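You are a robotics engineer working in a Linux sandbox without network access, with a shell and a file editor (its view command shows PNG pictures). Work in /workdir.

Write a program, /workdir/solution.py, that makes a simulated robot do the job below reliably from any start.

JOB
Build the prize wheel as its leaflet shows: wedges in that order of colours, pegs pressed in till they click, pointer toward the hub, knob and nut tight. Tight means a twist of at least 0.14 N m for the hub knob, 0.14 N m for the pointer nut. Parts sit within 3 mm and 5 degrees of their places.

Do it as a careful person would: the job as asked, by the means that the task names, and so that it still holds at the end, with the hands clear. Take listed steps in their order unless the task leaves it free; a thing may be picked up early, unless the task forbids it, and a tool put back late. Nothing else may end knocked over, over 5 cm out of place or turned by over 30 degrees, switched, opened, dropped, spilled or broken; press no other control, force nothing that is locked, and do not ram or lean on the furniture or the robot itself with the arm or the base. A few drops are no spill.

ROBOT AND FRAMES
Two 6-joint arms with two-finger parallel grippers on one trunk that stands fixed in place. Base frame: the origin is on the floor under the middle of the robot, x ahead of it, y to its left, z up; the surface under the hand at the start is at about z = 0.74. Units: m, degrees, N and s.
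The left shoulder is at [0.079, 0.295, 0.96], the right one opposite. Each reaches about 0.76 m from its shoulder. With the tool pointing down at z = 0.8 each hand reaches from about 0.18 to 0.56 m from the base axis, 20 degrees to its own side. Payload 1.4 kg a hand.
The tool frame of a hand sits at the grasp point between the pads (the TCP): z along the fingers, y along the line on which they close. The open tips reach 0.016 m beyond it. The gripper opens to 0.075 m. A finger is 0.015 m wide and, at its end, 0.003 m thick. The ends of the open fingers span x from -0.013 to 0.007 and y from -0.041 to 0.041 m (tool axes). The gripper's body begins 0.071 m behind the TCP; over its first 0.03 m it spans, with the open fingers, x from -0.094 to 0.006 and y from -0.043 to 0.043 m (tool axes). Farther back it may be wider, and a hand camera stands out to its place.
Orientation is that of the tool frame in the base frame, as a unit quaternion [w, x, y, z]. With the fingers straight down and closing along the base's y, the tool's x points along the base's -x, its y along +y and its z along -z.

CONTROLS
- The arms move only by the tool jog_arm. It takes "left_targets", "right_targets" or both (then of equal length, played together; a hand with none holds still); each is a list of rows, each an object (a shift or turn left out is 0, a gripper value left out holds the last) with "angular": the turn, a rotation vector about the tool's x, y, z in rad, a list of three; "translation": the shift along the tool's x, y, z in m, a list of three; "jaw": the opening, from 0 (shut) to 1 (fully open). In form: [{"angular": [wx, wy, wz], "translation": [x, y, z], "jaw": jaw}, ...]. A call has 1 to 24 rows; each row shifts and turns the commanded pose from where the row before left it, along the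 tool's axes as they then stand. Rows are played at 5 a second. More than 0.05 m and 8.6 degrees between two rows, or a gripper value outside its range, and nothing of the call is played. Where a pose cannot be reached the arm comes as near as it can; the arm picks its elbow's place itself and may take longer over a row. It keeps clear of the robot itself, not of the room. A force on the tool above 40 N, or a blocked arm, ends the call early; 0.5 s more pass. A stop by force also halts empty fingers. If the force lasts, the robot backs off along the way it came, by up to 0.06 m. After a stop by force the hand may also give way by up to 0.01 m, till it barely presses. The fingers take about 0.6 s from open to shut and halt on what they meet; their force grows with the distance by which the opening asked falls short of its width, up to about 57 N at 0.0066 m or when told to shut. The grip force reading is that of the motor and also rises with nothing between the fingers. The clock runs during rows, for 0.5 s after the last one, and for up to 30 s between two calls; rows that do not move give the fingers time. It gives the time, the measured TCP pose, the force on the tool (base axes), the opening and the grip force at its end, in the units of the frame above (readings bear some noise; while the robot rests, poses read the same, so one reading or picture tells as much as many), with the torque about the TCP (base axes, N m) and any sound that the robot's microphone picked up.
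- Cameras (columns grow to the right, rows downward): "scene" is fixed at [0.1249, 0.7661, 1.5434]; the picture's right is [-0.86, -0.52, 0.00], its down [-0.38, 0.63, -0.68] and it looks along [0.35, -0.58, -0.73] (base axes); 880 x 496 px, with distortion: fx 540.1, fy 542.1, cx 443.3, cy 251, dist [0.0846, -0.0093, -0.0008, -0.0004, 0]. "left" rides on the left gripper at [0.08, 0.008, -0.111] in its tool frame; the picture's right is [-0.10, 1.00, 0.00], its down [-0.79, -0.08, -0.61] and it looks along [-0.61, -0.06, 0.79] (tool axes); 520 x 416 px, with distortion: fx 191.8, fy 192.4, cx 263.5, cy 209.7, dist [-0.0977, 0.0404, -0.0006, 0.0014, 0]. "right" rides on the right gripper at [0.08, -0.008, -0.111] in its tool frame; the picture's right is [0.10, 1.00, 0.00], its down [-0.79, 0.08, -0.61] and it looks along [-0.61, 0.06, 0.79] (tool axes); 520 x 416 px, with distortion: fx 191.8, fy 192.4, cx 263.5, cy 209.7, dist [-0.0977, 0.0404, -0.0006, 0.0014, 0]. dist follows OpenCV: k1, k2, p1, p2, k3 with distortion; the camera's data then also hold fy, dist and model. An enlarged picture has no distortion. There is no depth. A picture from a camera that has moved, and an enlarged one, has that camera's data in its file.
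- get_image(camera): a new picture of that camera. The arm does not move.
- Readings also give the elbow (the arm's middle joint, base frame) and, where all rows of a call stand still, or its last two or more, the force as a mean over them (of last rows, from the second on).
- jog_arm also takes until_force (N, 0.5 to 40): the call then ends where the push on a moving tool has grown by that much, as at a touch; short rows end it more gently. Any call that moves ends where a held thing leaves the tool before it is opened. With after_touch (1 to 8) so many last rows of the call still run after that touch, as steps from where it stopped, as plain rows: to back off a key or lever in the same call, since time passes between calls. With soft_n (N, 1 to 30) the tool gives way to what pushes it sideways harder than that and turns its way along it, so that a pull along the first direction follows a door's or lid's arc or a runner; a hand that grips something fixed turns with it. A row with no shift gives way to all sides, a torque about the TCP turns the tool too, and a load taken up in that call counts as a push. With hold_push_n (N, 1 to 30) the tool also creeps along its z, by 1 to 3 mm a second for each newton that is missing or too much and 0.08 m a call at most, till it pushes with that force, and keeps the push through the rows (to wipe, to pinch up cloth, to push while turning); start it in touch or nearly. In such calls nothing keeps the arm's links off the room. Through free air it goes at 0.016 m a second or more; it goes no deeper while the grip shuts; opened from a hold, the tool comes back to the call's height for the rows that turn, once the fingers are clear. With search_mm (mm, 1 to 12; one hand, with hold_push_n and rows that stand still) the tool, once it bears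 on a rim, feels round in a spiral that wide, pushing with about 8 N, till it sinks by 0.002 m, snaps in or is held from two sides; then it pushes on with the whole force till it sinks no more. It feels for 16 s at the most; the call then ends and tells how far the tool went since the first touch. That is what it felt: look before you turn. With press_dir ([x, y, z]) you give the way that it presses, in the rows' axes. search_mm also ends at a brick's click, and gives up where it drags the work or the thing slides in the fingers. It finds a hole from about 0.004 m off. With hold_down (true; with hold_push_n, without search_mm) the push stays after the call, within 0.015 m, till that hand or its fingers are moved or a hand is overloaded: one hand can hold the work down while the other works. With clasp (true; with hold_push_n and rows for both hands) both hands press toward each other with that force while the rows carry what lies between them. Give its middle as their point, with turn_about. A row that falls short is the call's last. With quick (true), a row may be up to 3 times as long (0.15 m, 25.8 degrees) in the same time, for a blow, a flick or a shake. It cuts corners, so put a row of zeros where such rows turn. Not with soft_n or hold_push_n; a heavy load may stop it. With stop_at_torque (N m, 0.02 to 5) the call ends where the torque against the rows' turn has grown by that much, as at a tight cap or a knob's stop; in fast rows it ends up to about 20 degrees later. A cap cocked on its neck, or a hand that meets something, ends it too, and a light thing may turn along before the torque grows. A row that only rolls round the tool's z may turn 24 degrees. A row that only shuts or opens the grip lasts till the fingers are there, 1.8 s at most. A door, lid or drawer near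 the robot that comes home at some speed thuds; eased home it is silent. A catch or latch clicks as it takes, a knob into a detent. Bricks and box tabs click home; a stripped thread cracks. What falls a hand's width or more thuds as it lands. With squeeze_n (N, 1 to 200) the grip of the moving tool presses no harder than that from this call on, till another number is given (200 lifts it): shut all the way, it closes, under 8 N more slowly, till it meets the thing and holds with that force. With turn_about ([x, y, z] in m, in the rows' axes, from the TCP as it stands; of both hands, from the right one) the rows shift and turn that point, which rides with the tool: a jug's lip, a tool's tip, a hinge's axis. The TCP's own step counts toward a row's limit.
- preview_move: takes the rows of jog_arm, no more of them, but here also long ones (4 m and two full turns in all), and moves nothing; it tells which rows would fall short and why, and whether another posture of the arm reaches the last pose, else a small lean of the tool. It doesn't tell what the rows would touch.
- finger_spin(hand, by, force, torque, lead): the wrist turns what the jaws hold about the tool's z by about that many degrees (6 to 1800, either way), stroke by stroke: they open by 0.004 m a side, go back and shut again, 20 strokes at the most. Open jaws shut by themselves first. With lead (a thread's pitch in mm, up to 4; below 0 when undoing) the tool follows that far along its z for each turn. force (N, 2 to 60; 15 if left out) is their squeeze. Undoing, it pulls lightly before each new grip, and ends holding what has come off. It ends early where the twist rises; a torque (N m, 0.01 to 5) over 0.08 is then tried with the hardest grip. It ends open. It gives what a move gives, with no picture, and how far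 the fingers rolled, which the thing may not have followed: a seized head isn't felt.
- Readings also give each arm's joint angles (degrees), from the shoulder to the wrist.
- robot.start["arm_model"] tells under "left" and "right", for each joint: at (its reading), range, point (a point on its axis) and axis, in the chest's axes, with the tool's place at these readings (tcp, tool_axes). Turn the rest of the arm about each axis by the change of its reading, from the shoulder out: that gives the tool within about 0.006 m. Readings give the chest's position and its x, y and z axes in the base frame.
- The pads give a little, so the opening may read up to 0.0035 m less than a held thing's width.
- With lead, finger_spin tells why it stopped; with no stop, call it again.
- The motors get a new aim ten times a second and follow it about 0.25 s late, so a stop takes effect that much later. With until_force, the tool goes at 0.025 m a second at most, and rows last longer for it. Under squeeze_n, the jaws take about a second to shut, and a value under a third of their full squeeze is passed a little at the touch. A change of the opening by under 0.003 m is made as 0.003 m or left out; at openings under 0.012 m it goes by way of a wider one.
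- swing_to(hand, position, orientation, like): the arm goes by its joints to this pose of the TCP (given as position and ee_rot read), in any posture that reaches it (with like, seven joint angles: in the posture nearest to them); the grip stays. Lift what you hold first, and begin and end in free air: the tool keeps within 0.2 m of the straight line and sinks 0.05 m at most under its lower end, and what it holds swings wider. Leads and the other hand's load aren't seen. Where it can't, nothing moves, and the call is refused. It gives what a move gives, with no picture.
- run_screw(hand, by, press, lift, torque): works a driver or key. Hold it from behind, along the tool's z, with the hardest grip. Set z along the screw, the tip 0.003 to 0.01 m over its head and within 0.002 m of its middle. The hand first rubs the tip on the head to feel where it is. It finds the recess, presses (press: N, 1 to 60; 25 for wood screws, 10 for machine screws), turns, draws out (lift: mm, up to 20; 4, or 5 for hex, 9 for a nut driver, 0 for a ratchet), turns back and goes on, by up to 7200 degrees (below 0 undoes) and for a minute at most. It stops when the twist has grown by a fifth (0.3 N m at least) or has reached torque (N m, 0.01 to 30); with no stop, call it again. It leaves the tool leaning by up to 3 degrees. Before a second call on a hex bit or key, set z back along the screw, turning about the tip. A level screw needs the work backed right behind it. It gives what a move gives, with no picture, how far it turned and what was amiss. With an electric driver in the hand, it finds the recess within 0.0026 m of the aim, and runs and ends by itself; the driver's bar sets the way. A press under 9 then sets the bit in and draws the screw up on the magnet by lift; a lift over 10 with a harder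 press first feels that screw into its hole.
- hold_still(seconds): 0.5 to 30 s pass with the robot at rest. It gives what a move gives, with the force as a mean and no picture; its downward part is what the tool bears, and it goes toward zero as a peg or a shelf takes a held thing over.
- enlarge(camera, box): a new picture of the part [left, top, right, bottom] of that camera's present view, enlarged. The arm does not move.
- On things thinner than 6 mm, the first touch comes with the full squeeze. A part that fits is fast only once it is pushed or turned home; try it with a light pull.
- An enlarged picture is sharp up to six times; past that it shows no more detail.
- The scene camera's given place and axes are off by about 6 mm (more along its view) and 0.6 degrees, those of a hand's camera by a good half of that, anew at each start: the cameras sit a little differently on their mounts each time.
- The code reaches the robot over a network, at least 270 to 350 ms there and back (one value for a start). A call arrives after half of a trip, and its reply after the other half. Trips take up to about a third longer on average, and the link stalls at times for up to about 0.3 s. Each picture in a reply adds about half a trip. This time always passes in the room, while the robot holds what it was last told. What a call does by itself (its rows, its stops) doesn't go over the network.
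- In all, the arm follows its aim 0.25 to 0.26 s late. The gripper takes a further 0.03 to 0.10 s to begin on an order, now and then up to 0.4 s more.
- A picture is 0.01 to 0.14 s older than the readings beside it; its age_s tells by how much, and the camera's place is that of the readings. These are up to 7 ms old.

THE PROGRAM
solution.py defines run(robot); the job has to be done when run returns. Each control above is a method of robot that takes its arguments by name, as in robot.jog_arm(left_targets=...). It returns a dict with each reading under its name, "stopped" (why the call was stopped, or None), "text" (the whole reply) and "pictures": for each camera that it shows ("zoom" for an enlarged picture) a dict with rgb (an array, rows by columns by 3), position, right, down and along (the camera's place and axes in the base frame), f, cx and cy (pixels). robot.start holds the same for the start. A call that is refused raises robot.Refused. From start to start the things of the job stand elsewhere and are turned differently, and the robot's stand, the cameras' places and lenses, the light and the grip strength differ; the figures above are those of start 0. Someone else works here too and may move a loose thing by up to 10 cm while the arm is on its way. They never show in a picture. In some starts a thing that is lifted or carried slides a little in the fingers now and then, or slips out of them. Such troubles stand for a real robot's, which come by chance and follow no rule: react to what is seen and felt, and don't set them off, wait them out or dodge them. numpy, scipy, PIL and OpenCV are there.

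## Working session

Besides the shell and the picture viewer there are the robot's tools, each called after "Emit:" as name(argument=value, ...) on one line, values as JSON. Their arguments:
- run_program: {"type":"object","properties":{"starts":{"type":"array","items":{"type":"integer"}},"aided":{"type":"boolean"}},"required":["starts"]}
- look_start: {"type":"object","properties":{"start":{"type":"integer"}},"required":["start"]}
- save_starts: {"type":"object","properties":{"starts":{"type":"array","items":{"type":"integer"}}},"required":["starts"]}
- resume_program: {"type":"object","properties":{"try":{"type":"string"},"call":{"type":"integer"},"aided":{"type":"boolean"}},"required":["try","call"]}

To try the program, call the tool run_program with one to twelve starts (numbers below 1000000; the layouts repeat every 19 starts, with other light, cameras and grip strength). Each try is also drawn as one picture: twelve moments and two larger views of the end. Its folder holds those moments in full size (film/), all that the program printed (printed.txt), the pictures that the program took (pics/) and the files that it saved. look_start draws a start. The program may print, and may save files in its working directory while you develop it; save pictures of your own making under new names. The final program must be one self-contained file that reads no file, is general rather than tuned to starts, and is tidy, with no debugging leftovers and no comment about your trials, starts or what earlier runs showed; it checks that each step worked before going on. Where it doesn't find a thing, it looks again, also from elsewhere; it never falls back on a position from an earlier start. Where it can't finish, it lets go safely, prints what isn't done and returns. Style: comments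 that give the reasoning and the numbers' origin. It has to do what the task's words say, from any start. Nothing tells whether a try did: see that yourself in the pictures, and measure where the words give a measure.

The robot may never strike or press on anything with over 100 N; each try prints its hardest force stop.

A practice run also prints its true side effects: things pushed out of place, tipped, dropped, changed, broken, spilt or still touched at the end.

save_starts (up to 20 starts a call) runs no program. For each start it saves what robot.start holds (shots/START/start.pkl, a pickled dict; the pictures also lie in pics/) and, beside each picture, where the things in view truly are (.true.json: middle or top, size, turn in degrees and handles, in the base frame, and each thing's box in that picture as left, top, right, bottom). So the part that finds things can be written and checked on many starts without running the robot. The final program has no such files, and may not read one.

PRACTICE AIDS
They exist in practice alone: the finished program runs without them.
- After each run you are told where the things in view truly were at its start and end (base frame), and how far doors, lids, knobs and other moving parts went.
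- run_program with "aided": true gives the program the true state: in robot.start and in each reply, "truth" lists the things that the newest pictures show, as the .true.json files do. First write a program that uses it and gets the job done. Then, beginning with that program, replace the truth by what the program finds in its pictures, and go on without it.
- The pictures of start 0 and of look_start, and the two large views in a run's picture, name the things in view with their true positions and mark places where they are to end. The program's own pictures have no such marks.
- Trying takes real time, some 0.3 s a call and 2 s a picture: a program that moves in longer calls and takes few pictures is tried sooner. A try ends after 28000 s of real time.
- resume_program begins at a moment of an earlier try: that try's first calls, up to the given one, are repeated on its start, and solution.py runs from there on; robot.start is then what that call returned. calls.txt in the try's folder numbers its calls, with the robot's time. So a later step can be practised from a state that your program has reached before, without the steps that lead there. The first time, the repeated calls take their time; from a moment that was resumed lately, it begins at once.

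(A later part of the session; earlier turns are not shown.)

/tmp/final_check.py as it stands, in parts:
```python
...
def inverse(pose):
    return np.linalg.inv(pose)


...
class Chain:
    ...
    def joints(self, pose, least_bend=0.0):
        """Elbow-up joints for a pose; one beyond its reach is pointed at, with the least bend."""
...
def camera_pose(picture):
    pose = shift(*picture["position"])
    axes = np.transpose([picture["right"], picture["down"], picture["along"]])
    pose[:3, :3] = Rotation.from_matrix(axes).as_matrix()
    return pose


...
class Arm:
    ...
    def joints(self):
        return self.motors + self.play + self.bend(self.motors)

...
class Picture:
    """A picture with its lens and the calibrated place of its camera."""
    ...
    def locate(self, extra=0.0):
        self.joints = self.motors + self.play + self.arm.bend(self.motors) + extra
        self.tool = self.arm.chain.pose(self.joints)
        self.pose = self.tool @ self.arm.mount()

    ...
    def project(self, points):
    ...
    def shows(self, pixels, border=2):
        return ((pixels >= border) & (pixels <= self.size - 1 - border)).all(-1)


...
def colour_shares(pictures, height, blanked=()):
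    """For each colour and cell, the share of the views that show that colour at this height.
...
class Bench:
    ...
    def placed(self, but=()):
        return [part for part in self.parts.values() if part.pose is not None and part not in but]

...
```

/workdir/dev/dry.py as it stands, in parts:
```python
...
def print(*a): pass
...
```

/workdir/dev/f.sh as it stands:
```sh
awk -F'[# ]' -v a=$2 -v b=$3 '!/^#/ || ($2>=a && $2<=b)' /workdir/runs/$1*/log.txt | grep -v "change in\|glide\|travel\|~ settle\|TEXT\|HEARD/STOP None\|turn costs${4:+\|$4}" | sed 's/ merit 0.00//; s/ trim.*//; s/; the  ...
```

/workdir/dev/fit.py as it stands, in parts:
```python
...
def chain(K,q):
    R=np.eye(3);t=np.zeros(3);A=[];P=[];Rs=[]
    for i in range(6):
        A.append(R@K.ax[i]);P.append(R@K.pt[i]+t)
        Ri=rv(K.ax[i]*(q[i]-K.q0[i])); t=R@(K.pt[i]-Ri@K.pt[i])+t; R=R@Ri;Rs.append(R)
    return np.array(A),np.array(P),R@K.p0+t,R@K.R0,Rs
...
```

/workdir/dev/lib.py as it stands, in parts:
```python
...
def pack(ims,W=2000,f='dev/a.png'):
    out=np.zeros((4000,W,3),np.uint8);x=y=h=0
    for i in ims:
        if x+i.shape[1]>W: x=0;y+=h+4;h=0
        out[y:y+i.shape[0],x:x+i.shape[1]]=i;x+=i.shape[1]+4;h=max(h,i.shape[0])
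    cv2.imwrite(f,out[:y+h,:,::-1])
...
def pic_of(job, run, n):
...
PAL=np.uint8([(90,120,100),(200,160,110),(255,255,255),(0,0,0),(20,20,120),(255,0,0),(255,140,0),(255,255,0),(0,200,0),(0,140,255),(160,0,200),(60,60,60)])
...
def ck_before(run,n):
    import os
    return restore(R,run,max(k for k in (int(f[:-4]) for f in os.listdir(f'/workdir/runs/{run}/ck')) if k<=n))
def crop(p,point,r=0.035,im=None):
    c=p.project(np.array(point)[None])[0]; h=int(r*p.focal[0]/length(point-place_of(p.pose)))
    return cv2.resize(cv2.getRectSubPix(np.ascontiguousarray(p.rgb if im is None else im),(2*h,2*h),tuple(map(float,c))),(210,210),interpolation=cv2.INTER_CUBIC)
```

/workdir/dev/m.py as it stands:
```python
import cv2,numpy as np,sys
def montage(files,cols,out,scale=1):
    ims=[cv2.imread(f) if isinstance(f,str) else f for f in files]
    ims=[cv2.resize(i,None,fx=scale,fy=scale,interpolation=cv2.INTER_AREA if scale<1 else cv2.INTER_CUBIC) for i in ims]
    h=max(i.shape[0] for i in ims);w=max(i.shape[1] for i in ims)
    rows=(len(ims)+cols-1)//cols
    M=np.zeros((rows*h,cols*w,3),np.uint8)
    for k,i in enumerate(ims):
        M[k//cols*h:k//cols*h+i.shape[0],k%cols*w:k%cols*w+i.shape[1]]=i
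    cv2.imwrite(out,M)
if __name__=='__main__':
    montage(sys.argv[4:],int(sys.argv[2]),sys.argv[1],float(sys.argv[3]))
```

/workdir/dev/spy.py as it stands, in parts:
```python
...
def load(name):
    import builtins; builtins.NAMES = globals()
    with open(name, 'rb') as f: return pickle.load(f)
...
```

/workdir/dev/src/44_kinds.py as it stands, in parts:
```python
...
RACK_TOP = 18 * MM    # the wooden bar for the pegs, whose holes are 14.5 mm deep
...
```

View /workdir/dev/a.png

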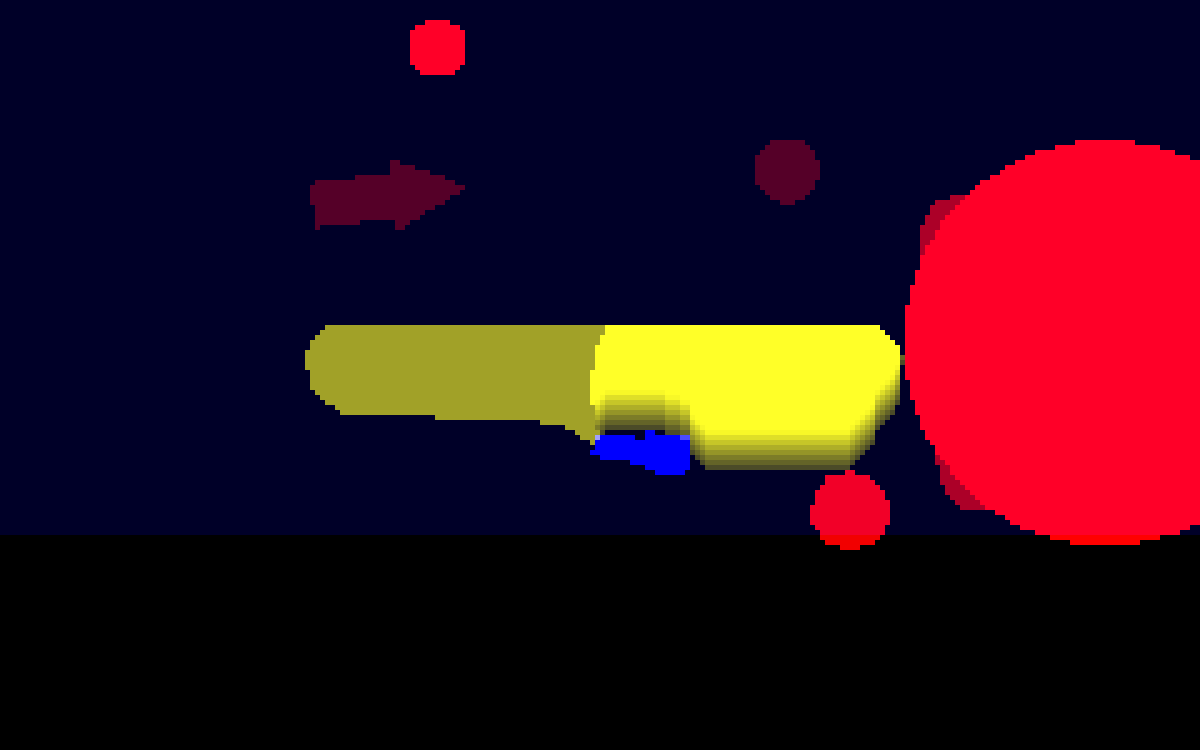

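```bash
cd /workdir; cat dev/src/50_find.py | sed -n 1,125p; cat > dev/t1.py <<'EOF'
exec(open('/workdir/dev/lib.py').read())
job=ck_before('055_start95',55); b=job.bench
ps=[pic_of(job,'055_start95',n) for n in range(1,27)]
for k,p in enumerate(ps):
    p.arm=job.arms[k>=13]; f=glob.glob(f'/workdir/runs/055_start95/pics/{k+1:03d}_*.png')[0]; raw=json.load(open(f[:-3]+'json'))
    p.motors=p.arm.chain.joints(p.arm.chain.seat@camera_pose(raw)@inverse(p.arm.chain.mount)); p.locate()
ims=[]
pt=np.array([0.385,0.30,0])
for p in ps[:13]:
    if p.shows(p.project(pt[None]),20)[0]:
        ims+= [crop(p,pt,0.09),crop(p,pt,0.09,PAL[p.labels])]
pack(ims,W=214*8)
EOF
python3 dev/t1.py
```

```text
# ---------------------------------------------------------------------------------------------
# Finding the parts: colours voted into a map of the table, then shapes fitted to the best views
# ---------------------------------------------------------------------------------------------

CELL = 2 * MM
MAP_CORNER, MAP_SIZE = np.array([0.16, -0.6]), (372, 652)    # all that either arm can reach
CELLS = MAP_CORNER + (np.moveaxis(np.indices(MAP_SIZE), 0, -1) + 0.5) * CELL

# Shades as logarithms of ratios to the table's own colour, which takes out exposure and colour
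# cast: brightness, red over green, blue over green.
SHADES = {"table": [(0.1, 0, 0), (-0.1, 0, 0), (-0.38, -0.01, 0)],
          "other": [(0.12, 0.14, -0.08), (-0.3, 0.14, -0.08), (0.3, 0.25, -0.18)],
          "white": [(0.6, 0.11, -0.02), (0.35, 0.1, 0.02), (0.1, 0.1, 0.05)],
          "black": [(-1.05, 0.06, 0.05), (-0.55, 0.09, 0.05)],
          "navy": [(-0.1, -0.02, 0.3), (-0.75, -0.11, 0.4)],
          "red": [(0, 0.6, 0), (-0.5, 0.8, 0)],
          "orange": [(0.2, 0.42, -0.42), (-0.1, 0.55, -0.65)],
          "yellow": [(0.25, 0.15, -0.5), (0, 0.24, -0.85), (-0.3, 0.25, -0.55)],
          "green": [(0.1, -0.32, -0.3), (-0.4, -0.5, -0.45)],
          "blue": [(0.22, -0.26, 0.32), (-0.3, -0.4, 0.42)],
          "purple": [(0.2, 0.28, 0.42), (-0.3, 0.42, 0.62)]}
COLOURS = list(SHADES)
UNSEEN = len(COLOURS)


def at_height(places, height):
    return np.concatenate([places[..., :2], np.broadcast_to(height, places.shape[:-1])[..., None]], -1)


def cell_of(points):
    index = np.floor((points[..., :2] - MAP_CORNER) / CELL).astype(int)
    return np.clip(index[..., 0], 0, MAP_SIZE[0] - 1), np.clip(index[..., 1], 0, MAP_SIZE[1] - 1)


def grown(image, margin):
    """Each cell takes the largest value within margin of it."""
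    width = 2 * int(round(margin / CELL)) + 1
    disc = length(np.moveaxis(np.indices((width, width)) - width // 2, 0, -1)) <= width / 2 - 0.2
    return cv2.dilate(image.astype(np.float32), disc.astype(np.uint8)).astype(image.dtype)


def silhouette(picture, solids, pose, depth=np.inf):
    """Of the solids, from their tops down to this depth."""
    mask = np.zeros(picture.rgb.shape[:2], np.uint8)
    for corners in (carry(pose, solid.corners) for solid in solids):
        pixels = np.clip(picture.project(corners[corners[:, 2] > corners[:, 2].max() - depth]), -5000, 5000)
        cv2.fillConvexPoly(mask, cv2.convexHull(np.rint(pixels).astype(np.int32)), 1)
    return mask


def shades_of(picture):
    tone = np.log(cv2.GaussianBlur(picture.rgb.astype(np.float32), (0, 0), 0.6) + 12)
    return np.dstack([tone.mean(2), tone[..., 0] - tone[..., 1], tone[..., 2] - tone[..., 1]])


def table_shade(pictures):
    """The table's colour in one camera: most of the middle of the work area is bare table."""
    middle, seen = at_height(np.mgrid[0.4:0.65:0.01, -0.25:0.5:0.01].reshape(2, -1).T, 0.0), []
    for picture in pictures:
        pixels = picture.project(middle)
        columns, rows = pixels[picture.shows(pixels)].astype(int).T
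        seen.append(shades_of(picture)[rows, columns])
    return np.median(np.vstack(seen), axis=0)


def colour_labels(picture):
    """The number of each pixel's colour; UNSEEN where the hand is in the way."""
    shade = shades_of(picture) - picture.arm.table_shade
    hand = cv2.dilate(silhouette(picture, picture.hand.solids, picture.tool), np.ones((7, 7))) > 0
    bare = (length(shade[..., 1:]) < 0.04) & ~hand
    if bare.mean() > 0.03:    # the exposure changes from picture to picture
        shade[..., 0] -= np.median(shade[bare, 0])
    weight = np.float32([0.3, 1, 1])    # light and shadow change the brightness most
    shades = np.float32([s for colour in COLOURS for s in SHADES[colour]]) * weight
    number = np.repeat(np.arange(UNSEEN, dtype=np.uint8), [len(SHADES[colour]) for colour in COLOURS])
    return np.where(hand, UNSEEN, number[(2 * (shade * weight) @ shades.T - (shades ** 2).sum(1)).argmax(2)])


def colour_shares(pictures, height, blanked=()):
    """For each colour and cell, the share of the views that show that colour at this height.

    The blanked parts are left out of the pictures, with what they hide.
    """
    coarse = at_height(cv2.resize(CELLS, None, fx=0.25, fy=0.25, interpolation=cv2.INTER_AREA), height)
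    votes, cells = np.zeros((UNSEEN + 1, *MAP_SIZE), np.float32), np.indices(MAP_SIZE)
    for picture in pictures:
        sight = coarse - place_of(picture.pose)
        ahead = unit(sight) @ picture.pose[:3, 2] > 0.3
        # Near and steep views count most: they are sharp, and little hides in them.
        weight = ahead * np.maximum(-unit(sight)[..., 2], 0) ** 2 / length(sight)
        fine = cv2.resize(np.dstack([picture.project(coarse), weight]).astype(np.float32), MAP_SIZE[::-1])
        blank = np.zeros(picture.labels.shape, np.uint8)
        for part in blanked:
            blank |= silhouette(picture, part.shape.solids, part.pose)
        labels = np.where(cv2.dilate(blank, np.ones((5, 5))), UNSEEN, picture.labels)
        label = cv2.remap(labels, fine[..., 0], fine[..., 1], cv2.INTER_NEAREST, borderValue=UNSEEN)
        votes[label, cells[0], cells[1]] += fine[..., 2]
    return votes[:UNSEEN] / np.maximum(votes[:UNSEEN].sum(0), 1e-6)


def plan_of(shape, pose, corner=MAP_CORNER, size=MAP_SIZE):
    """Height of a shape over each cell, 0 beside it."""
    plan = np.zeros(size, np.float32)
    for corners in sorted((carry(pose, solid.corners) for solid in shape.solids), key=lambda c: c[:, 2].max()):
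        outline = np.rint(((corners[:, 1::-1] - corner[::-1]) / CELL - 0.5) * 16).astype(np.int32)
        cv2.fillConvexPoly(plan, cv2.convexHull(outline), float(corners[:, 2].max()), shift=4)
    return plan


def likely_poses(share, inland, part, rest, floor, count):
    """The best matches of the part's plan in a map of its colour. inland: distance to the floor."""
    period = part.period if rest.upright else 360 * DEG
    yaws = np.arange(0, period or DEG, 10 * DEG)
    half = int(length(carry(rest.pose, part.shape.corners)[:, :2]).max() / CELL) + 5
    stencils = []
    for yaw in yaws:
        plan = plan_of(part.shape, turn(2, yaw) @ rest.pose, np.full(2, -(half + 0.5) * CELL), (2 * half + 1,) * 2) > 0
        border = grown(plan, 7 * MM) & ~grown(plan, 2 * MM)
        stencils.append(np.float32(plan / plan.sum() - 1.2 * border / border.sum()))
    # What is printed on the leaflet has no bare table near it.
    allowed = inland < scipy.ndimage.distance_transform_edt(plan).max() * CELL + 12 * MM
    blobs, found = scipy.ndimage.label((share > 0.25) & allowed)[0], []
    padded = np.pad(share, 2 * half)
    for rows, columns in scipy.ndimage.find_objects(blobs):
        if share[rows, columns].sum() > 0.25 * plan.sum():Traceback (most recent call last):
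  File "/workdir/dev/t1.py", line 3, in <module>
    ps=[pic_of(job,'055_start95',n) for n in range(1,27)]
        ~~~~~~^^^^^^^^^^^^^^^^^^^^^
  File "<string>", line 59, in pic_of
IndexError: list index out of range
```

View /workdir/dev/a.png

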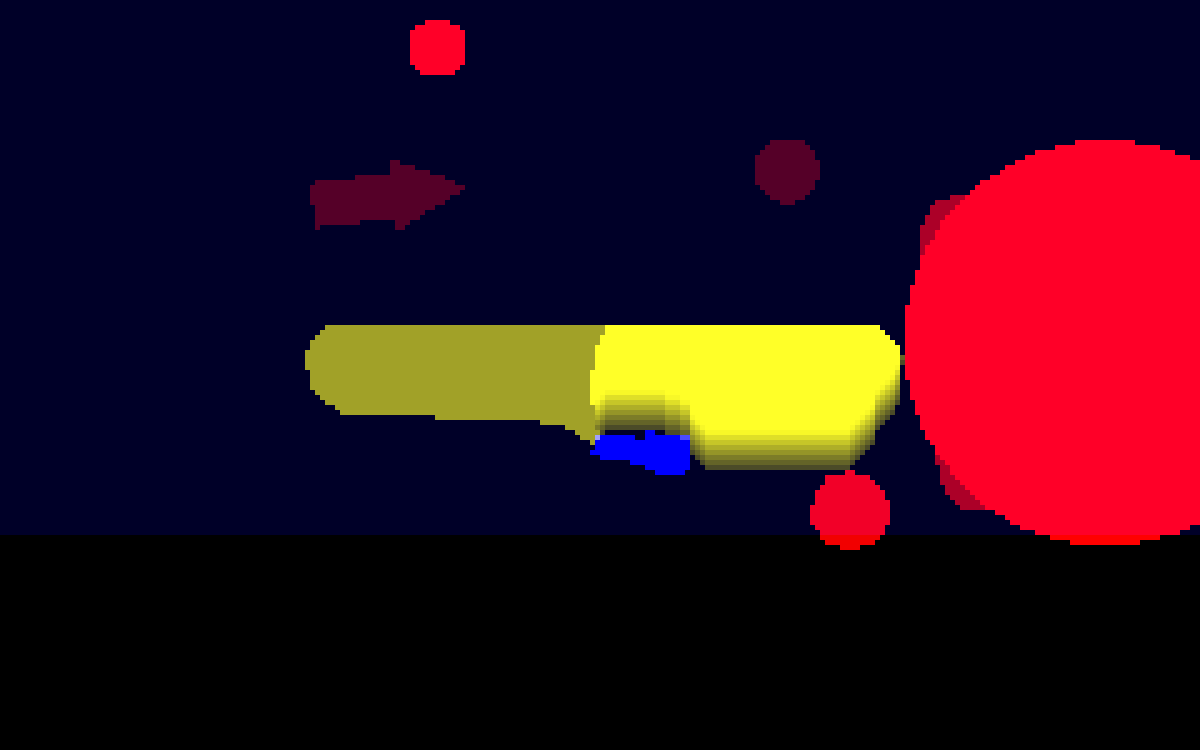

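```bash
cd /workdir; ls runs/055_start95/pics | head -8; cat >> dev/lib.py <<'EOF'

def survey_pics(job,run):
    fs=[f for f in sorted(glob.glob(f'/workdir/runs/{run}/pics/*.png'),key=lambda f:int(f.split('/')[-1].split('_')[0])) if not f.split('/')[-1].startswith('000')][:26]
    out=[]
    for f in fs:
        raw=json.load(open(f[:-3]+'json')); raw['rgb']=cv2.imread(f)[:,:,::-1].copy(); arm=job.arms['right' in f]
        p=Picture(raw,None); p.arm,p.play,p.gap=arm,arm.play*0,0.075
        p.motors=arm.chain.joints(arm.chain.seat@camera_pose(raw)@inverse(arm.chain.mount)); p.locate(); out.append(p)
    return out
EOF
cat > dev/t1.py <<'EOF'
exec(open('/workdir/dev/lib.py').read())
job=ck_before('055_start95',55); b=job.bench
ps=survey_pics(job,'055_start95')
ims=[]
pt=np.array([0.385,0.30,0])
for p in ps[:13]:
    if p.shows(p.project(pt[None]),20)[0]:
        ims+= [crop(p,pt,0.09),crop(p,pt,0.09,PAL[p.labels])]
pack(ims,W=214*8)
EOF
python3 dev/t1.py
```

```text
000_left.json
000_left.png
000_right.json
000_right.png
000_scene.json
000_scene.png
004_left.json
004_left.png
```

View /workdir/dev/a.png

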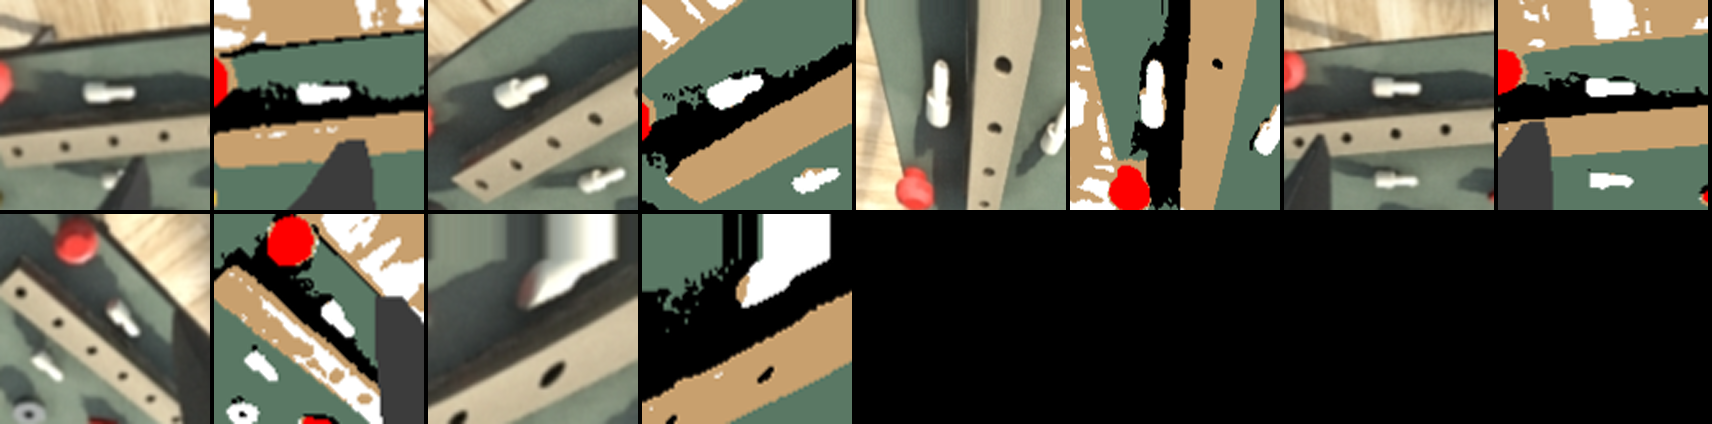

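```bash
cd /workdir; W=190 bash dev/f.sh 055_start97 518 580 "CHECKPOINT\|lower\|settle"; W=190 bash dev/f.sh 055_start97 660 676 "CHECKPOINT\|lower\|settle";  cat dev/src/75_fitting.py
```

```text
#518 PLAN peg 3 right cost 2.43 final True tilt 28.00 width 14.00 span 14.00
#522 spot peg 3 q 0.82 merit 0.80 [-0.3 -0.1 -0.3] [0.7 0.7 1.1]
#527 reach peg 3 [-0.2 0.1 2.1]
#528 gap 12.40 of 14.00
#532 held peg 3 q 0.73 [-0.6 -1.0 0.4] [0.9 -1.0 -1.4]
#533 sight disc q 0.55 [-0.1 0.1 0.2] [-2.0 2.7 -1.7]
#534 spot red wedge q 0.82 merit 0.73 [-0.1 -0.0 -0.0] [0.0 -0.0 -0.1]
#536 ~ T peg(352,-11,55 y0 t0)
#538 probe sunk 5.70 [-0.8 -0.8] [0.1 0.9 2.1]
#539 T disc(412,-26,49 y-134 t2) wedge(375,-65,50 y-134 t2) wedge(427,-78,51 y-74 t2) wedge(465,-39,52 y-14 t2) wedge(450,14,53 y46 t2) wedge(397,26,52 y106 t2) wedge(359,-13,51 y166 t2)
#542 ~ T peg(352,-11,54 y0 t2)
#543 T disc(412,-25,49 y-134 t0) wedge(375,-65,51 y-134 t0) wedge(428,-78,51 y-74 t0) wedge(465,-38,51 y-14 t0) wedge(450,14,51 y46 t0) wedge(397,27,51 y106 t0) wedge(359,-13,51 y166 t0) peg
#545 spot peg 3 q 0.32 merit 0.16 [2.8 1.8 -0.2] [3.2 -2.0 1.9]
#554 relocate disc 0.54 [-0.0 -0.1 0.2] [1.7 0.9 1.4]
#554 relocate stand 0.56 [-0.0 -0.1 0.1] [-0.2 -0.3 0.1]
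#554 inspect red wedge 0.49 0.44 [1.7 -4.8 0.2] [1.0 0.3 1.1]
#554 inspect yellow wedge 0.85 0.78 [-0.3 -0.2 0.2] [-0.0 0.4 0.6]
#554 inspect blue wedge 0.80 0.69 [0.1 -0.3 0.1] [-0.2 0.3 0.3]
#554 inspect orange wedge 0.80 0.36 [-0.1 -0.6 -0.1] [0.1 -0.4 0.5]
#554 inspect green wedge 0.81 0.70 [0.1 -0.4 0.1] [0.2 -0.4 0.5]
#554 inspect purple wedge 0.85 0.76 [-0.1 -0.3 -0.1] [0.6 -0.1 0.1]
#554 inspect peg 1 0.84 0.58 [-0.1 0.3 -3.2] [-0.1 -0.2 0.9]
#554 inspect peg 3 0.30 0.15 [0.7 6.5 -1.5] [3.6 7.2 0.2]
#554 inspect peg 5 0.86 0.69 [0.0 0.4 0.7] [-0.2 -0.1 1.0]
#554 inspect peg 3 0.12 0.00 [0.0 0.0 0.0] [0.0 0.0 0.0]
#554 inspect peg 3 0.23 0.00 [-2.0 -7.1 0.1] [-1.5 0.6 -3.8]
#554 inspect peg 3 0.13 0.00 [0.0 0.0 0.0] [0.0 0.0 0.0]
#554 inspect peg 3 0.17 0.02 [0.0 0.0 0.0] [0.0 0.0 0.0]
#554 inspect peg 3 0.17 0.08 [2.6 10.9 0.9] [-1.4 0.2 2.2]
#554 inspect peg 3 0.23 0.00 [2.2 -49.2 0.5] [2.8 2.5 8.2]
#554 inspect peg 3 0.31 0.20 [-3.4 5.7 -1.9] [3.0 5.4 -1.9]
#554 inspect peg 3 0.33 0.17 [2.0 4.7 0.4] [4.2 7.5 -1.1]
#554 inspect peg 3 0.25 0.11 [-9.6 33.2 0.2] [-1.6 -0.2 2.9]
#554 inspect peg 3 0.19 0.00 [0.0 0.0 0.0] [0.0 0.0 0.0]
#554 inspect peg 3 0.18 0.00 [0.0 0.0 0.0] [0.0 0.0 0.0]
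#554 inspect peg 3 0.17 0.00 [0.0 0.0 0.0] [0.0 0.0 0.0]
#663 TROUBLE the peg 3 is nowhere to be seen
#675 relocate disc 0.55 [0.2 0.0 0.0] [0.1 -2.2 0.2]
#675 relocate stand 0.56 [0.0 -0.2 0.1] [-0.0 -0.4 0.1]
#675 inspect red wedge 0.78 0.68 [-0.6 0.1 -0.1] [0.2 0.8 0.2]
#675 inspect yellow wedge 0.83 0.77 [-0.3 -0.4 0.1] [-0.2 1.2 1.0]
#675 inspect blue wedge 0.82 0.69 [-0.3 -0.0 0.0] [-0.8 0.9 1.0]
#675 inspect orange wedge 0.82 0.55 [-0.6 -0.3 0.1] [-0.4 0.2 0.3]
#675 inspect green wedge 0.80 0.73 [-0.0 -0.4 0.3] [-0.1 0.1 0.3]
#675 inspect purple wedge 0.80 0.72 [-0.0 0.4 0.1] [0.2 0.5 0.4]
#675 inspect peg 1 0.86 0.79 [0.0 -0.2 -1.6] [-0.3 0.5 1.4]
#675 inspect peg 5 0.93 0.82 [0.0 0.0 -0.9] [-0.1 0.8 1.3]
#675 inspect peg 3 0.27 0.00 [0.0 0.0 0.0] [0.0 0.0 0.0]
#675 inspect peg 3 0.21 0.00 [0.0 0.0 0.0] [0.0 0.0 0.0]
#675 inspect peg 3 0.29 0.05 [-26.4 -38.0 1.0] [4.9 -1.9 6.0]
#675 inspect peg 3 0.22 0.01 [0.0 0.0 0.0] [0.0 0.0 0.0]
#675 inspect peg 3 0.16 0.03 [0.0 0.0 0.0] [0.0 0.0 0.0]
#675 inspect peg 3 0.21 0.05 [0.0 0.0 0.0] [0.0 0.0 0.0]
#675 inspect peg 3 0.31 0.17 [-4.7 3.0 -0.5] [3.4 2.7 -5.9]
#675 inspect peg 3 0.22 0.07 [0.0 0.0 0.0] [0.0 0.0 0.0]
#675 inspect peg 3 0.25 0.12 [-28.1 5.4 -0.1] [0.7 -0.7 1.7]
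#675 inspect peg 3 0.23 0.00 [0.0 0.0 0.0] [0.0 0.0 0.0]
#675 inspect peg 3 0.21 0.00 [0.0 0.0 0.0] [0.0 0.0 0.0]
#675 inspect peg 3 0.20 0.00 [0.0 0.0 0.0] [0.0 0.0 0.0]
#675 PLAN peg 4 left cost 7.52 final False tilt 16.00 width 14.00 span 14.00
# ---------------------------------------------------------------------------------------------
# Fitting the parts
# ---------------------------------------------------------------------------------------------

# Twists as the wrist reads them, which is up to 0.1 N m too much for its own friction.
CLUTCH = 0.23    # squeeze times width while running down: the fingers slip before the stand turns
SEATED = 0.17    # a free thread reads 0.14 at the most
TIGHT = 0.30     # well over the 0.14 that is asked for
RUN_DOWN = 40    # strokes that leave less than half a turn of the 7 mm of thread


class Fitter(Hands):

    def sight_wheel(self):
        self.sight(self.bench.wheel(), place_of(self.bench.stand.pose) + 0.045 * UP, np.array([0.08, 0.08, 0.03]), 4)

    def sight_seat(self, part, entry):
        """A last look, from the hand that will do the work, at what the part goes onto."""
        bench = self.bench
        if part.shape in (WEDGE, PEG, COLLAR, KNOB):
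            self.sight_wheel()
        elif part.shape is DISC:
            self.sight(bench.fixed(), place_of(bench.stand.pose) + 0.045 * UP, np.array([0.08, 0.08, 0.03]), 1)
        else:
            self.sight(bench.fixed(), entry, 0.035, 1)

    def lay_wedge(self, goal, entry):
        """The ribs leave no play at the seat, but they flare: down farther out, then in toward the hub."""
        arm, outside, to_tool = self.arm, goal @ shift(3 * MM), inverse(self.load.pose)
        arm.glide(shift(z=entry + 4 * MM) @ outside @ to_tool)
        arm.settle(shift(z=entry + 4 * MM) @ outside @ to_tool, 1 * MM)
        if self.lower(outside) > 2.5 * MM:
            return False
        arm.glide(shift(z=-1 * MM) @ goal @ shift(-5 * MM) @ to_tool, 2 * MM)
        note('wedge in', difference(self.arm.pose @ self.load.pose, goal) * 1000)  # dev
        return True

    def slip_on(self, goal, entry):
        if not self.probe(goal, entry, 4 * MM):
            return False
        return self.lower(goal) < 2.5 * MM

    def plant_peg(self, goal, entry):
        """A loose wedge may have slid outward: the peg goes into its hole there, and takes it home."""
        wedge = min((part for part in self.bench.wheel() if part.shape is WEDGE),
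                    key=lambda part: apart(place_of(part.pose), place_of(goal)))
        outward, spread = wedge.pose[:3, 0], spread_of(0.3, 1.5, 0.4, 0.3)
        spread[3:, 3:] += np.outer(outward, outward) * (2 * MM) ** 2
        hole = place_of(self.spot(wedge, spread)[0])
        if not self.probe(shift(*(hole - place_of(goal))[:2]) @ goal, entry, 4 * MM):
            return False
        # Its thin tip is in; let go before the shank has followed, it may topple.
        return self.lower(shift(*((PEG_PROUD - 0.5 * MM) * UP - 1.5 * MM * outward)) @ goal) < 4.5 * MM

    def start_thread(self, goal, entry):
        """Knob and nut sink only 2 mm before they meet the thread; after one stroke it holds them."""
        arm = self.arm
        if not self.probe(goal, entry, 1 * MM):
            return False
        arm.grip(0.0, 1.5 * CLUTCH / self.load.width)
        arm.follow(shift(z=self.height_over(goal)) @ goal @ STROKE @ inverse(self.load.pose), 2)
        note('first stroke', (place_of(arm.pose @ self.load.pose) - place_of(goal)) / MM, arm.moment[2] * 1000)  # dev
        if self.comes_up():
            arm.grip(0.0, SQUEEZE)
            return False
        return True

    def hold_over(self, pose):
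        """Brings the held part to where the camera sees both it and what it goes onto, which is under this pose."""
        arm, tool = self.arm, pose @ inverse(self.load.pose)
        if self.load.part.shape is not POINTER:
            return self.travel(tool)
        # The pointer would hide its stud. It comes in from the side, so the joints' play stays as it is in the picture.
        side = min((1, -1), key=lambda side: strain(arm, tool @ shift(y=side * 35 * MM), 0.0))
        self.travel(tool @ shift(y=side * 35 * MM))
        arm.glide(tool @ shift(y=side * 24 * MM), 4 * MM)

    def fit(self, part, goal):
        """Brings the held part to its seat."""
        bench, entry = self.bench, self.bench.seats(part)[1]
        anchor = bench.disc if part.shape in (WEDGE, PEG) else bench.stand
        seat = inverse(anchor.pose) @ goal
        ways = {WEDGE: self.lay_wedge, PEG: self.plant_peg, KNOB: self.start_thread, NUT: self.start_thread}
        # A picture tells least about distance, so the last attempts aim a little nearer and farther.
        felt = 0.0
        for farther in (0.0, 0.0, -1.8 * MM, 1.8 * MM):
            self.hold_over(shift(z=entry + 0.025) @ anchor.pose @ seat)
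            self.check_load()
            self.sight_seat(part, place_of(anchor.pose @ seat) + entry * UP)
            goal = anchor.pose @ seat
            away = unit(at_height(place_of(goal) - place_of(self.arm.pose @ self.arm.mount()), 0.0))
            if ways.get(part.shape, self.slip_on)(shift(*((felt + farther) * away)) @ goal, entry):
                break
            # On top of a shaft a part seems to sink by 1.3 mm. If less, the shaft is nearer along the line of sight.
            sunk = entry - self.height_over(goal)
            if part.shape not in ways and sunk < 4 * MM:
                felt = np.clip(sunk - 1.3 * MM, -2.5 * MM, 2.5 * MM)
            self.arm.glide(shift(z=entry + 0.025 - self.height_over(goal)) @ self.arm.pose)
        else:
            raise Trouble(f"the {part.name} does not go in")
        part.fitted = True
        self.let_go(shift(z=self.height_over(goal) * (part.shape in (PEG, KNOB, NUT))) @ goal)
        self.confirm(part)

    def confirm(self, part):
        """One look at a part that was just left on the stand; a doubt calls for a look from all sides."""
        # A peg may lean until it is pressed; the pointer droops by 10 degrees until the nut is tight.
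        loose = not part.done or part.shape is POINTER
        pose, merit = self.spot(part, spread_of(5 if loose else 2, 4, 1.5, 3))
        if merit < 0.42 or part.done and is_off(part, pose):
            self.unsure = True
        elif loose:
            part.pose = pose

    def hover_over(self, part, grips, costs):
        """Brings the best hand for it over a part on the stand. Returns the grip, its width and the gap."""
        side, grip = cheapest(costs)
        note('HOVER', part.name, SIDES[side], costs.min())  # dev
        if np.isinf(costs.min()):
            raise Trouble(f"no hand can get at the {part.name}")
        self.use(self.arms[side])
        hold, width, pose = grips.tools[grip], grips.widths[grip], flattened(part.pose, part.pose[2, 3])
        gap = self.opening(pose @ hold, width, part)
        self.travel(shift(z=HOVER) @ pose @ hold, gap)
        return hold, width, gap

    def press(self, peg):
        """Takes a peg that stands in its hole by the head, and pushes it down until it clicks."""
        bench, disc = self.bench, self.bench.disc
        seat = inverse(disc.pose) @ bench.seat_under(peg)
        costs = grip_costs(self.arms, bench.obstacles([peg]), PEG_HEAD, (disc.pose @ seat)[None])[:, 0]
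        hold, width, gap = self.hover_over(peg, PEG_HEAD, costs)
        arm = self.arm
        self.sight_wheel()
        pose, merit = self.spot(peg, spread_of(4, 1, 1.5, 2))
        if merit < 0.42:
            raise Trouble(f"the {peg.name} is not in its hole")
        # A peg that leans has its head off the hole. The fingers right it along their closing line;
        # of its lean across that line, the hand has to take account.
        seat, head = disc.pose @ seat, shift(z=0.03)
        self.reach_for(peg, shift(*(place_of(pose @ head) - place_of(seat @ head))) @ seat @ hold, gap)
        self.close_on(peg, width, 200)
        closing = (seat @ hold)[:3, 1]
        lean = np.cross(UP, pose[:3, 2]) @ closing * closing
        home = nudged(seat @ head, np.r_[-0.7 * lean, 0, 0, 0]) @ inverse(head) @ hold
        note('lean', np.cross(UP, pose[:3, 2]) / DEG, lean / DEG, 'foot', (place_of(pose) - place_of(seat)) / MM)  # dev
        arm.heard, arm.tip, peg.pose = "", place_of(inverse(hold) @ head), seat
        proud = is_off(peg, pose)
        if proud and apart(place_of(pose), place_of(seat)) > 1.8 * MM:
            arm.glide(shift(z=PEG_PROUD + 2 * MM) @ home, 2 * MM)
        try:
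            for push in (6, 14, 20, 25):    # a straight peg clicks at 15 to 19 N
                arm.glide(home, 3 * MM, push)
                note('push', push, difference(arm.pose, home)[3:] / MM, arm.force[2])  # dev
                if "snap" in arm.heard:
                    break
        finally:    # one that was down already has clicked before
            peg.fast = "snap" in arm.heard or not proud
            peg.pose, arm.tip = seat if peg.fast else pose, np.zeros(3)
        arm.glide(home, 3 * MM)
        arm.grip(gap)
        arm.glide(shift(z=HOVER) @ arm.pose)
        if not peg.fast:
            raise Trouble(f"the {peg.name} did not click")
        self.sight_wheel()
        self.confirm(peg)

    def tighten(self, part):
        """Twists a seated knob or nut with the hardest grip; whether it reached the end of its thread."""
        arm, axis = self.arm, upright(place_of(part.pose))
        arm.grip(0.0)
        start, twists = arm.pose, []
        # The wrist gives 0.17 N m a degree. The push keeps the stand from turning along.
        for angle in np.arange(0, 45) * DEG:
            q = arm.chain.joints(axis @ turn(2, -angle) @ inverse(axis) @ start)
            arm.send([arm.aim(q + arm.give(10), np.eye(6)[5])])
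            twists.append(arm.moment[2])
            twist = np.median(twists[-5:])    # single readings are off by up to 0.2 N m
            if len(twists) > 6 and not SEATED - 0.03 < twist < TIGHT:
                break
        note('tighten', np.array(twists) * 100)  # dev
        arm.send([arm.aim(arm.joints)])
        return twist >= TIGHT

    def screw(self, part):
        """Runs a knob or nut that has caught its thread some way down; at its seat, tightens it."""
        bench = self.bench
        part.pose = shift(z=3 * MM) @ bench.seats(part)[0][0]    # halfway down the thread
        costs = stroke_costs(self.arms, bench.obstacles([part]), part.rest.firm, part.pose[None])[:, 0]
        hold, width, gap = self.hover_over(part, part.rest.firm, costs)
        arm = self.arm
        self.sight_seat(part, place_of(part.pose))
        tools = shift(z=3 * MM) @ bench.seats(part)[0][0] @ STROKE @ hold
        self.reach_for(part, tools[0], gap)
        # The stand creeps under the strokes, so they are made in spells with a new look before each.
        may_be_down = part.strokes > 0
        for _ in range(RUN_DOWN // 2):
            if may_be_down:
                part.fast = self.tighten(part)
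                self.return_stroke(tools, gap)
                if part.fast:
                    break
            self.close_on(part, width, CLUTCH / width)
            part.strokes += 1
            arm.follow(tools)
            # The slim nut slips in the fingers at a twist that hardly shows; near the end, each stroke is checked.
            may_be_down = arm.moment[2] > SEATED or part.strokes >= RUN_DOWN
            note('stroke', part.strokes, (place_of(arm.pose) - place_of(tools[-1])) / MM, 'gap', arm.gap / MM, 'Mz %.0f' % (arm.moment[2] * 1000), level=1 + (not may_be_down))  # dev
            self.return_stroke(tools, gap)
        arm.glide(shift(z=HOVER) @ arm.pose)
        if part.fast:
            for clamped in [part] + [bench.parts["pointer"]] * (part.shape is NUT):
                clamped.pose = bench.seats(clamped)[0][0]
            self.sight_seat(part, place_of(part.pose))
            self.confirm(part)
        elif part.strokes > RUN_DOWN + 10:
            raise Trouble(f"the {part.name} does not tighten")

    def return_stroke(self, tools, gap):
        """With open fingers, from wherever on the stroke the hand is, back to its beginning."""
        arm = self.arm
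        arm.grip(gap)
        arm.follow(tools[max(np.argmin([length(difference(tool, arm.pose)[:3]) for tool in tools]), 1)::-1])
        if length(place_of(arm.pose) - place_of(tools[0])) > 3.5 * MM:
            arm.settle(tools[0], 1.5 * MM)

    def turn_wheel(self, angle):
        """Turns the wheel by its hub or, once the collar is on that, by a peg."""
        bench, disc = self.bench, self.bench.disc
        wheel, options = bench.wheel(), []
        by_hub = not bench.parts["collar"].fitted
        grips = disc.rest.firm if by_hub else PEG_HEAD
        # A long turn is made in shares; the more of them, the dearer.
        for shares in range(1, int(abs(angle) / (45 * DEG)) + 2):
            path = turn(2, np.linspace(0, angle / shares, int(abs(angle) / shares / (15 * DEG)) + 2))
            for handle in [disc] if by_hub else [part for part in wheel if part.shape is PEG]:
                way = disc.pose @ path @ inverse(disc.pose) @ handle.pose
                costs = np.maximum(grip_costs(self.arms, bench.obstacles(wheel), grips, way).max(1),
                                   grip_costs(self.arms, bench.obstacles([handle]), grips, way[:1])[:, 0])
                options.append((costs.min() + shares, costs, shares, path, handle))
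        _, costs, shares, path, handle = min(options, key=lambda option: option[0])
        note('TURN', angle / DEG, shares)  # dev
        hold, width, _ = self.hover_over(handle, grips, costs)
        self.sight_wheel()
        self.slide(wheel, handle, inverse(disc.pose) @ handle.pose @ hold, width, (disc.pose @ path)[1:])
        self.sight_wheel()
        if shares > 1:
            self.turn_wheel(angle * (1 - 1 / shares))
```

```bash
cd /workdir; cat > dev/t2.py <<'EOF'
exec(open('/workdir/dev/lib.py').read())
import os
runs=sorted(r.split('/')[-1] for p in ('051','052','053','054','055') for r in glob.glob(f'/workdir/runs/{p}_*'))
k=int(sys.argv[1]); os.makedirs('/workdir/dev/sh',exist_ok=True)
for run in runs[k::2]:
    try:
        job=ck_before(run,56); b=job.bench; ps=survey_pics(job,run)
        s0=colour_shares(ps,0.0,b.placed()); s1=colour_shares(ps,RACK_TOP,b.placed())
        np.savez_compressed(f'/workdir/dev/sh/{run}.npz',s0=np.uint8(s0*255),s1=np.uint8(s1*255),inside=b.inside,fix=b.fixtures)
    except Exception as e: print(run,repr(e))
EOF
export OMP_NUM_THREADS=1; time (python3 dev/t2.py 0 & python3 dev/t2.py 1; wait); ls dev/sh | wc -l
```

```text
56
real	0m36.110s
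user	1m4.930s
sys	0m5.019s
```

```bash
cd /workdir; W=330 bash dev/f.sh 055_start97 532 546 "CHECKPOINT"; python3 dev/fits.py 055_start97 532 546 4; grep -h "probe sunk" -A6 runs/05[2-5]*/log.txt | grep -c . ; cat dev/src/78_review.py
```

```text
#532 held peg 3 q 0.73 [-0.6 -1.0 0.4] [0.9 -1.0 -1.4]
#533 sight disc q 0.55 [-0.1 0.1 0.2] [-2.0 2.7 -1.7]
#534 spot red wedge q 0.82 merit 0.73 [-0.1 -0.0 -0.0] [0.0 -0.0 -0.1]
#536 ~ T peg(352,-11,55 y0 t0)
#536 settle [-1.6 -0.8 -1.0]
#537 settle [1.1 0.4 1.0]
#538 probe sunk 5.70 [-0.8 -0.8] [0.1 0.9 2.1]
#539 T disc(412,-26,49 y-134 t2) wedge(375,-65,50 y-134 t2) wedge(427,-78,51 y-74 t2) wedge(465,-39,52 y-14 t2) wedge(450,14,53 y46 t2) wedge(397,26,52 y106 t2) wedge(359,-13,51 y166 t2)
#539 lower 7.30 -> 2.97 push 0.00 [4.0 1.7] 4.70
#540 lower 2.97 -> 2.98 push 0.00 [3.9 1.7] 3.00
#541 lower 2.98 -> 1.51 push 3.00 [3.1 1.2] 5.20
#542 ~ T peg(352,-11,54 y0 t2)
#542 lower 1.51 -> -0.04 push 6.00 [2.5 0.8] 5.30
#543 T disc(412,-25,49 y-134 t0) wedge(375,-65,51 y-134 t0) wedge(428,-78,51 y-74 t0) wedge(465,-38,51 y-14 t0) wedge(450,14,51 y46 t0) wedge(397,27,51 y106 t0) wedge(359,-13,51 y166 t0) peg(352,-11,55 y0 t0)
#545 spot peg 3 q 0.32 merit 0.16 [2.8 1.8 -0.2] [3.2 -2.0 1.9]
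6298
# ---------------------------------------------------------------------------------------------
# Looking the assembly over
# ---------------------------------------------------------------------------------------------

# A part under one that sits right sits right too, and is mostly hidden.
COVERS = {BEARING: DISC, DISC: WEDGE, COLLAR: KNOB, POST: POINTER, POINTER: NUT}
ON_ROD = (POST, POINTER, NUT)


def is_off(part, pose):
    """Whether a part that is seen at this pose is out of its seat. The pictures err by up to 2 mm;
    a peg that has not clicked stands 8 mm proud, and a wedge on a rib 5 mm."""
    if part.shape is WEDGE:    # its peg will draw it in
        moves = carry(pose, WEDGE.corners) - carry(part.pose, WEDGE.corners)
        return moves[:, 2].max() > 2.8 * MM or length(moves).max() > 5 * MM
    return length(place_of(pose) - place_of(part.pose)) > (4 if part.shape is PEG else 2.5) * MM


def relocate(bench, views, parts, guesses, doubt):
    """Finds the stand or the wheel again, within doubt millimetres of where it was. A guess is a
    turn and its uncertainty, in degrees."""
    shape, start, finds = joined(parts), flattened(parts[0].pose, bench.height_of(parts[0])), []
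    screens = [(part.shape, part.pose) for part in bench.assembly() if part not in parts]
    for angle, yaw in guesses:
        spread = spread_of(0.2, yaw, doubt, 0.5)
        pose, _, quality = fit_to_views(views, shape, start @ turn(2, angle * DEG), spread, screens)
        finds.append((quality - 0.003 * yaw, quality, pose))    # a wide search meets more edges by chance
        if quality > 0.55:
            break
    _, quality, pose = max(finds, key=lambda find: find[0])
    note('relocate', parts[0].name, quality, difference(pose, parts[0].pose)[:3] / DEG, difference(pose, parts[0].pose)[3:] / MM)  # dev
    if quality < 0.28:
        if len(bench.assembly()) == 1:
            bench.stand.lose()
        raise Trouble(f"the {parts[0].name} is not where it was")
    bench.move_on_axle(parts, pose)


def match_colours(bench, views):
    """The wheel's edges look alike at six turns; the colours tell which one it stands at."""
    wheel, poses = bench.wheel(), bench.disc.pose @ turn(2, np.arange(6) * 60 * DEG)
    wedges = [(part, inverse(bench.disc.pose) @ part.pose) for part in wheel if part.shape is WEDGE]
    fits = [sum(colour_fit(views, WEDGE, pose @ seat, part.colour) for part, seat in wedges) for pose in poses]
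    bench.move_together(wheel, poses[np.argmax(fits)])


def refit(bench, views, part, pose, spread):
    """Where a part on the stand is seen near this pose, and how sure that is (1: barely enough)."""
    screens = [(other.shape, other.pose) for other in bench.assembly() if other is not part]
    seen, _, quality = fit_to_views(views, part.shape, pose, spread, screens)
    merit = quality * colour_fit(views, part.shape, seen, part.colour)
    note('inspect', part.name, quality, merit, difference(seen, pose)[:3] / DEG, difference(seen, pose)[3:] / MM)  # dev
    return seen, merit / (0.3 if part.shape is PEG else 0.2)    # the white lettering on a wedge reaches 0.16 as a peg


def inspect(bench, views, part):
    """Takes back what the pictures do not bear out of a part that is thought to be in its place."""
    spread = spread_of(3, 4, 2, 3) if part.shape is WEDGE or not part.done else spread_of(1, 4, 1, 4)
    pose, merit = refit(bench, views, part, part.pose, spread)
    pinned = part.shape is WEDGE and any(other.shape is PEG and apart(place_of(other.pose), place_of(part.pose)) < 0.02
                                         for other in bench.wheel())
    if merit < 1:
        if not part.fast and not pinned and part.strokes < 7:    # a full turn of thread holds
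            part.lose()
    elif part.shape in (PEG, KNOB, NUT):
        if not part.fast or pose[2, 3] - part.pose[2, 3] > 4 * MM:
            part.pose, part.fast = pose, False
    elif is_off(part, pose) and not pinned:
        part.pose, part.fitted = pose, False


def look_in_seats(bench, views, part):
    """A missing part may have dropped into its place, or nearly."""
    seats = bench.seats(part)[0][::1 if part.shape is WEDGE else len(SPINS)]
    guesses = [(0, 3), (10, 5), (14, 14)] if part.shape is PEG else [(0, 3), (6, 6)]    # height and doubt of the lean
    finds = [(*refit(bench, views, part, shift(z=height * MM) @ seat, spread_of(lean, 4, 2, 2.5)), seat)
             for seat in seats for height, lean in guesses]
    pose, merit, part.pose = max(finds, key=lambda find: find[1])
    if merit < 1.2:
        part.pose = None
    elif part.shape in (PEG, KNOB, NUT):
        part.pose, part.fitted = pose, True
    elif is_off(part, pose):
        part.pose, part.rest = pose, part.rests[0]
    else:
        part.fitted = True


def review(bench, views, on_rod):
    """Checks the parts round the axle, or those on the rod, in pictures that were aimed at them."""
    if on_rod:    # the pictures' own error is taken out first
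        relocate(bench, views, bench.fixed(), [(0, 0.3), (0, 10)], 1.5)
    else:
        if bench.disc.fitted:
            relocate(bench, views, bench.wheel(), [(0, 12), (30, 12)], 6)
            match_colours(bench, views)
        guesses = [(0, 1)] + [(angle, 12) for angle in (0, 40, -40, 80, -80)]
        relocate(bench, views, bench.fixed(), guesses, 0.7 if bench.disc.fitted else 6)
    shapes = {part.shape for part in bench.assembly()}
    for part in bench.assembly()[1:]:
        if (part.shape in ON_ROD) == on_rod and COVERS.get(part.shape) not in shapes:
            inspect(bench, views, part)
    for part in bench.due():
        if (part.shape in ON_ROD) == on_rod and part.pose is None:
            look_in_seats(bench, views, part)
```

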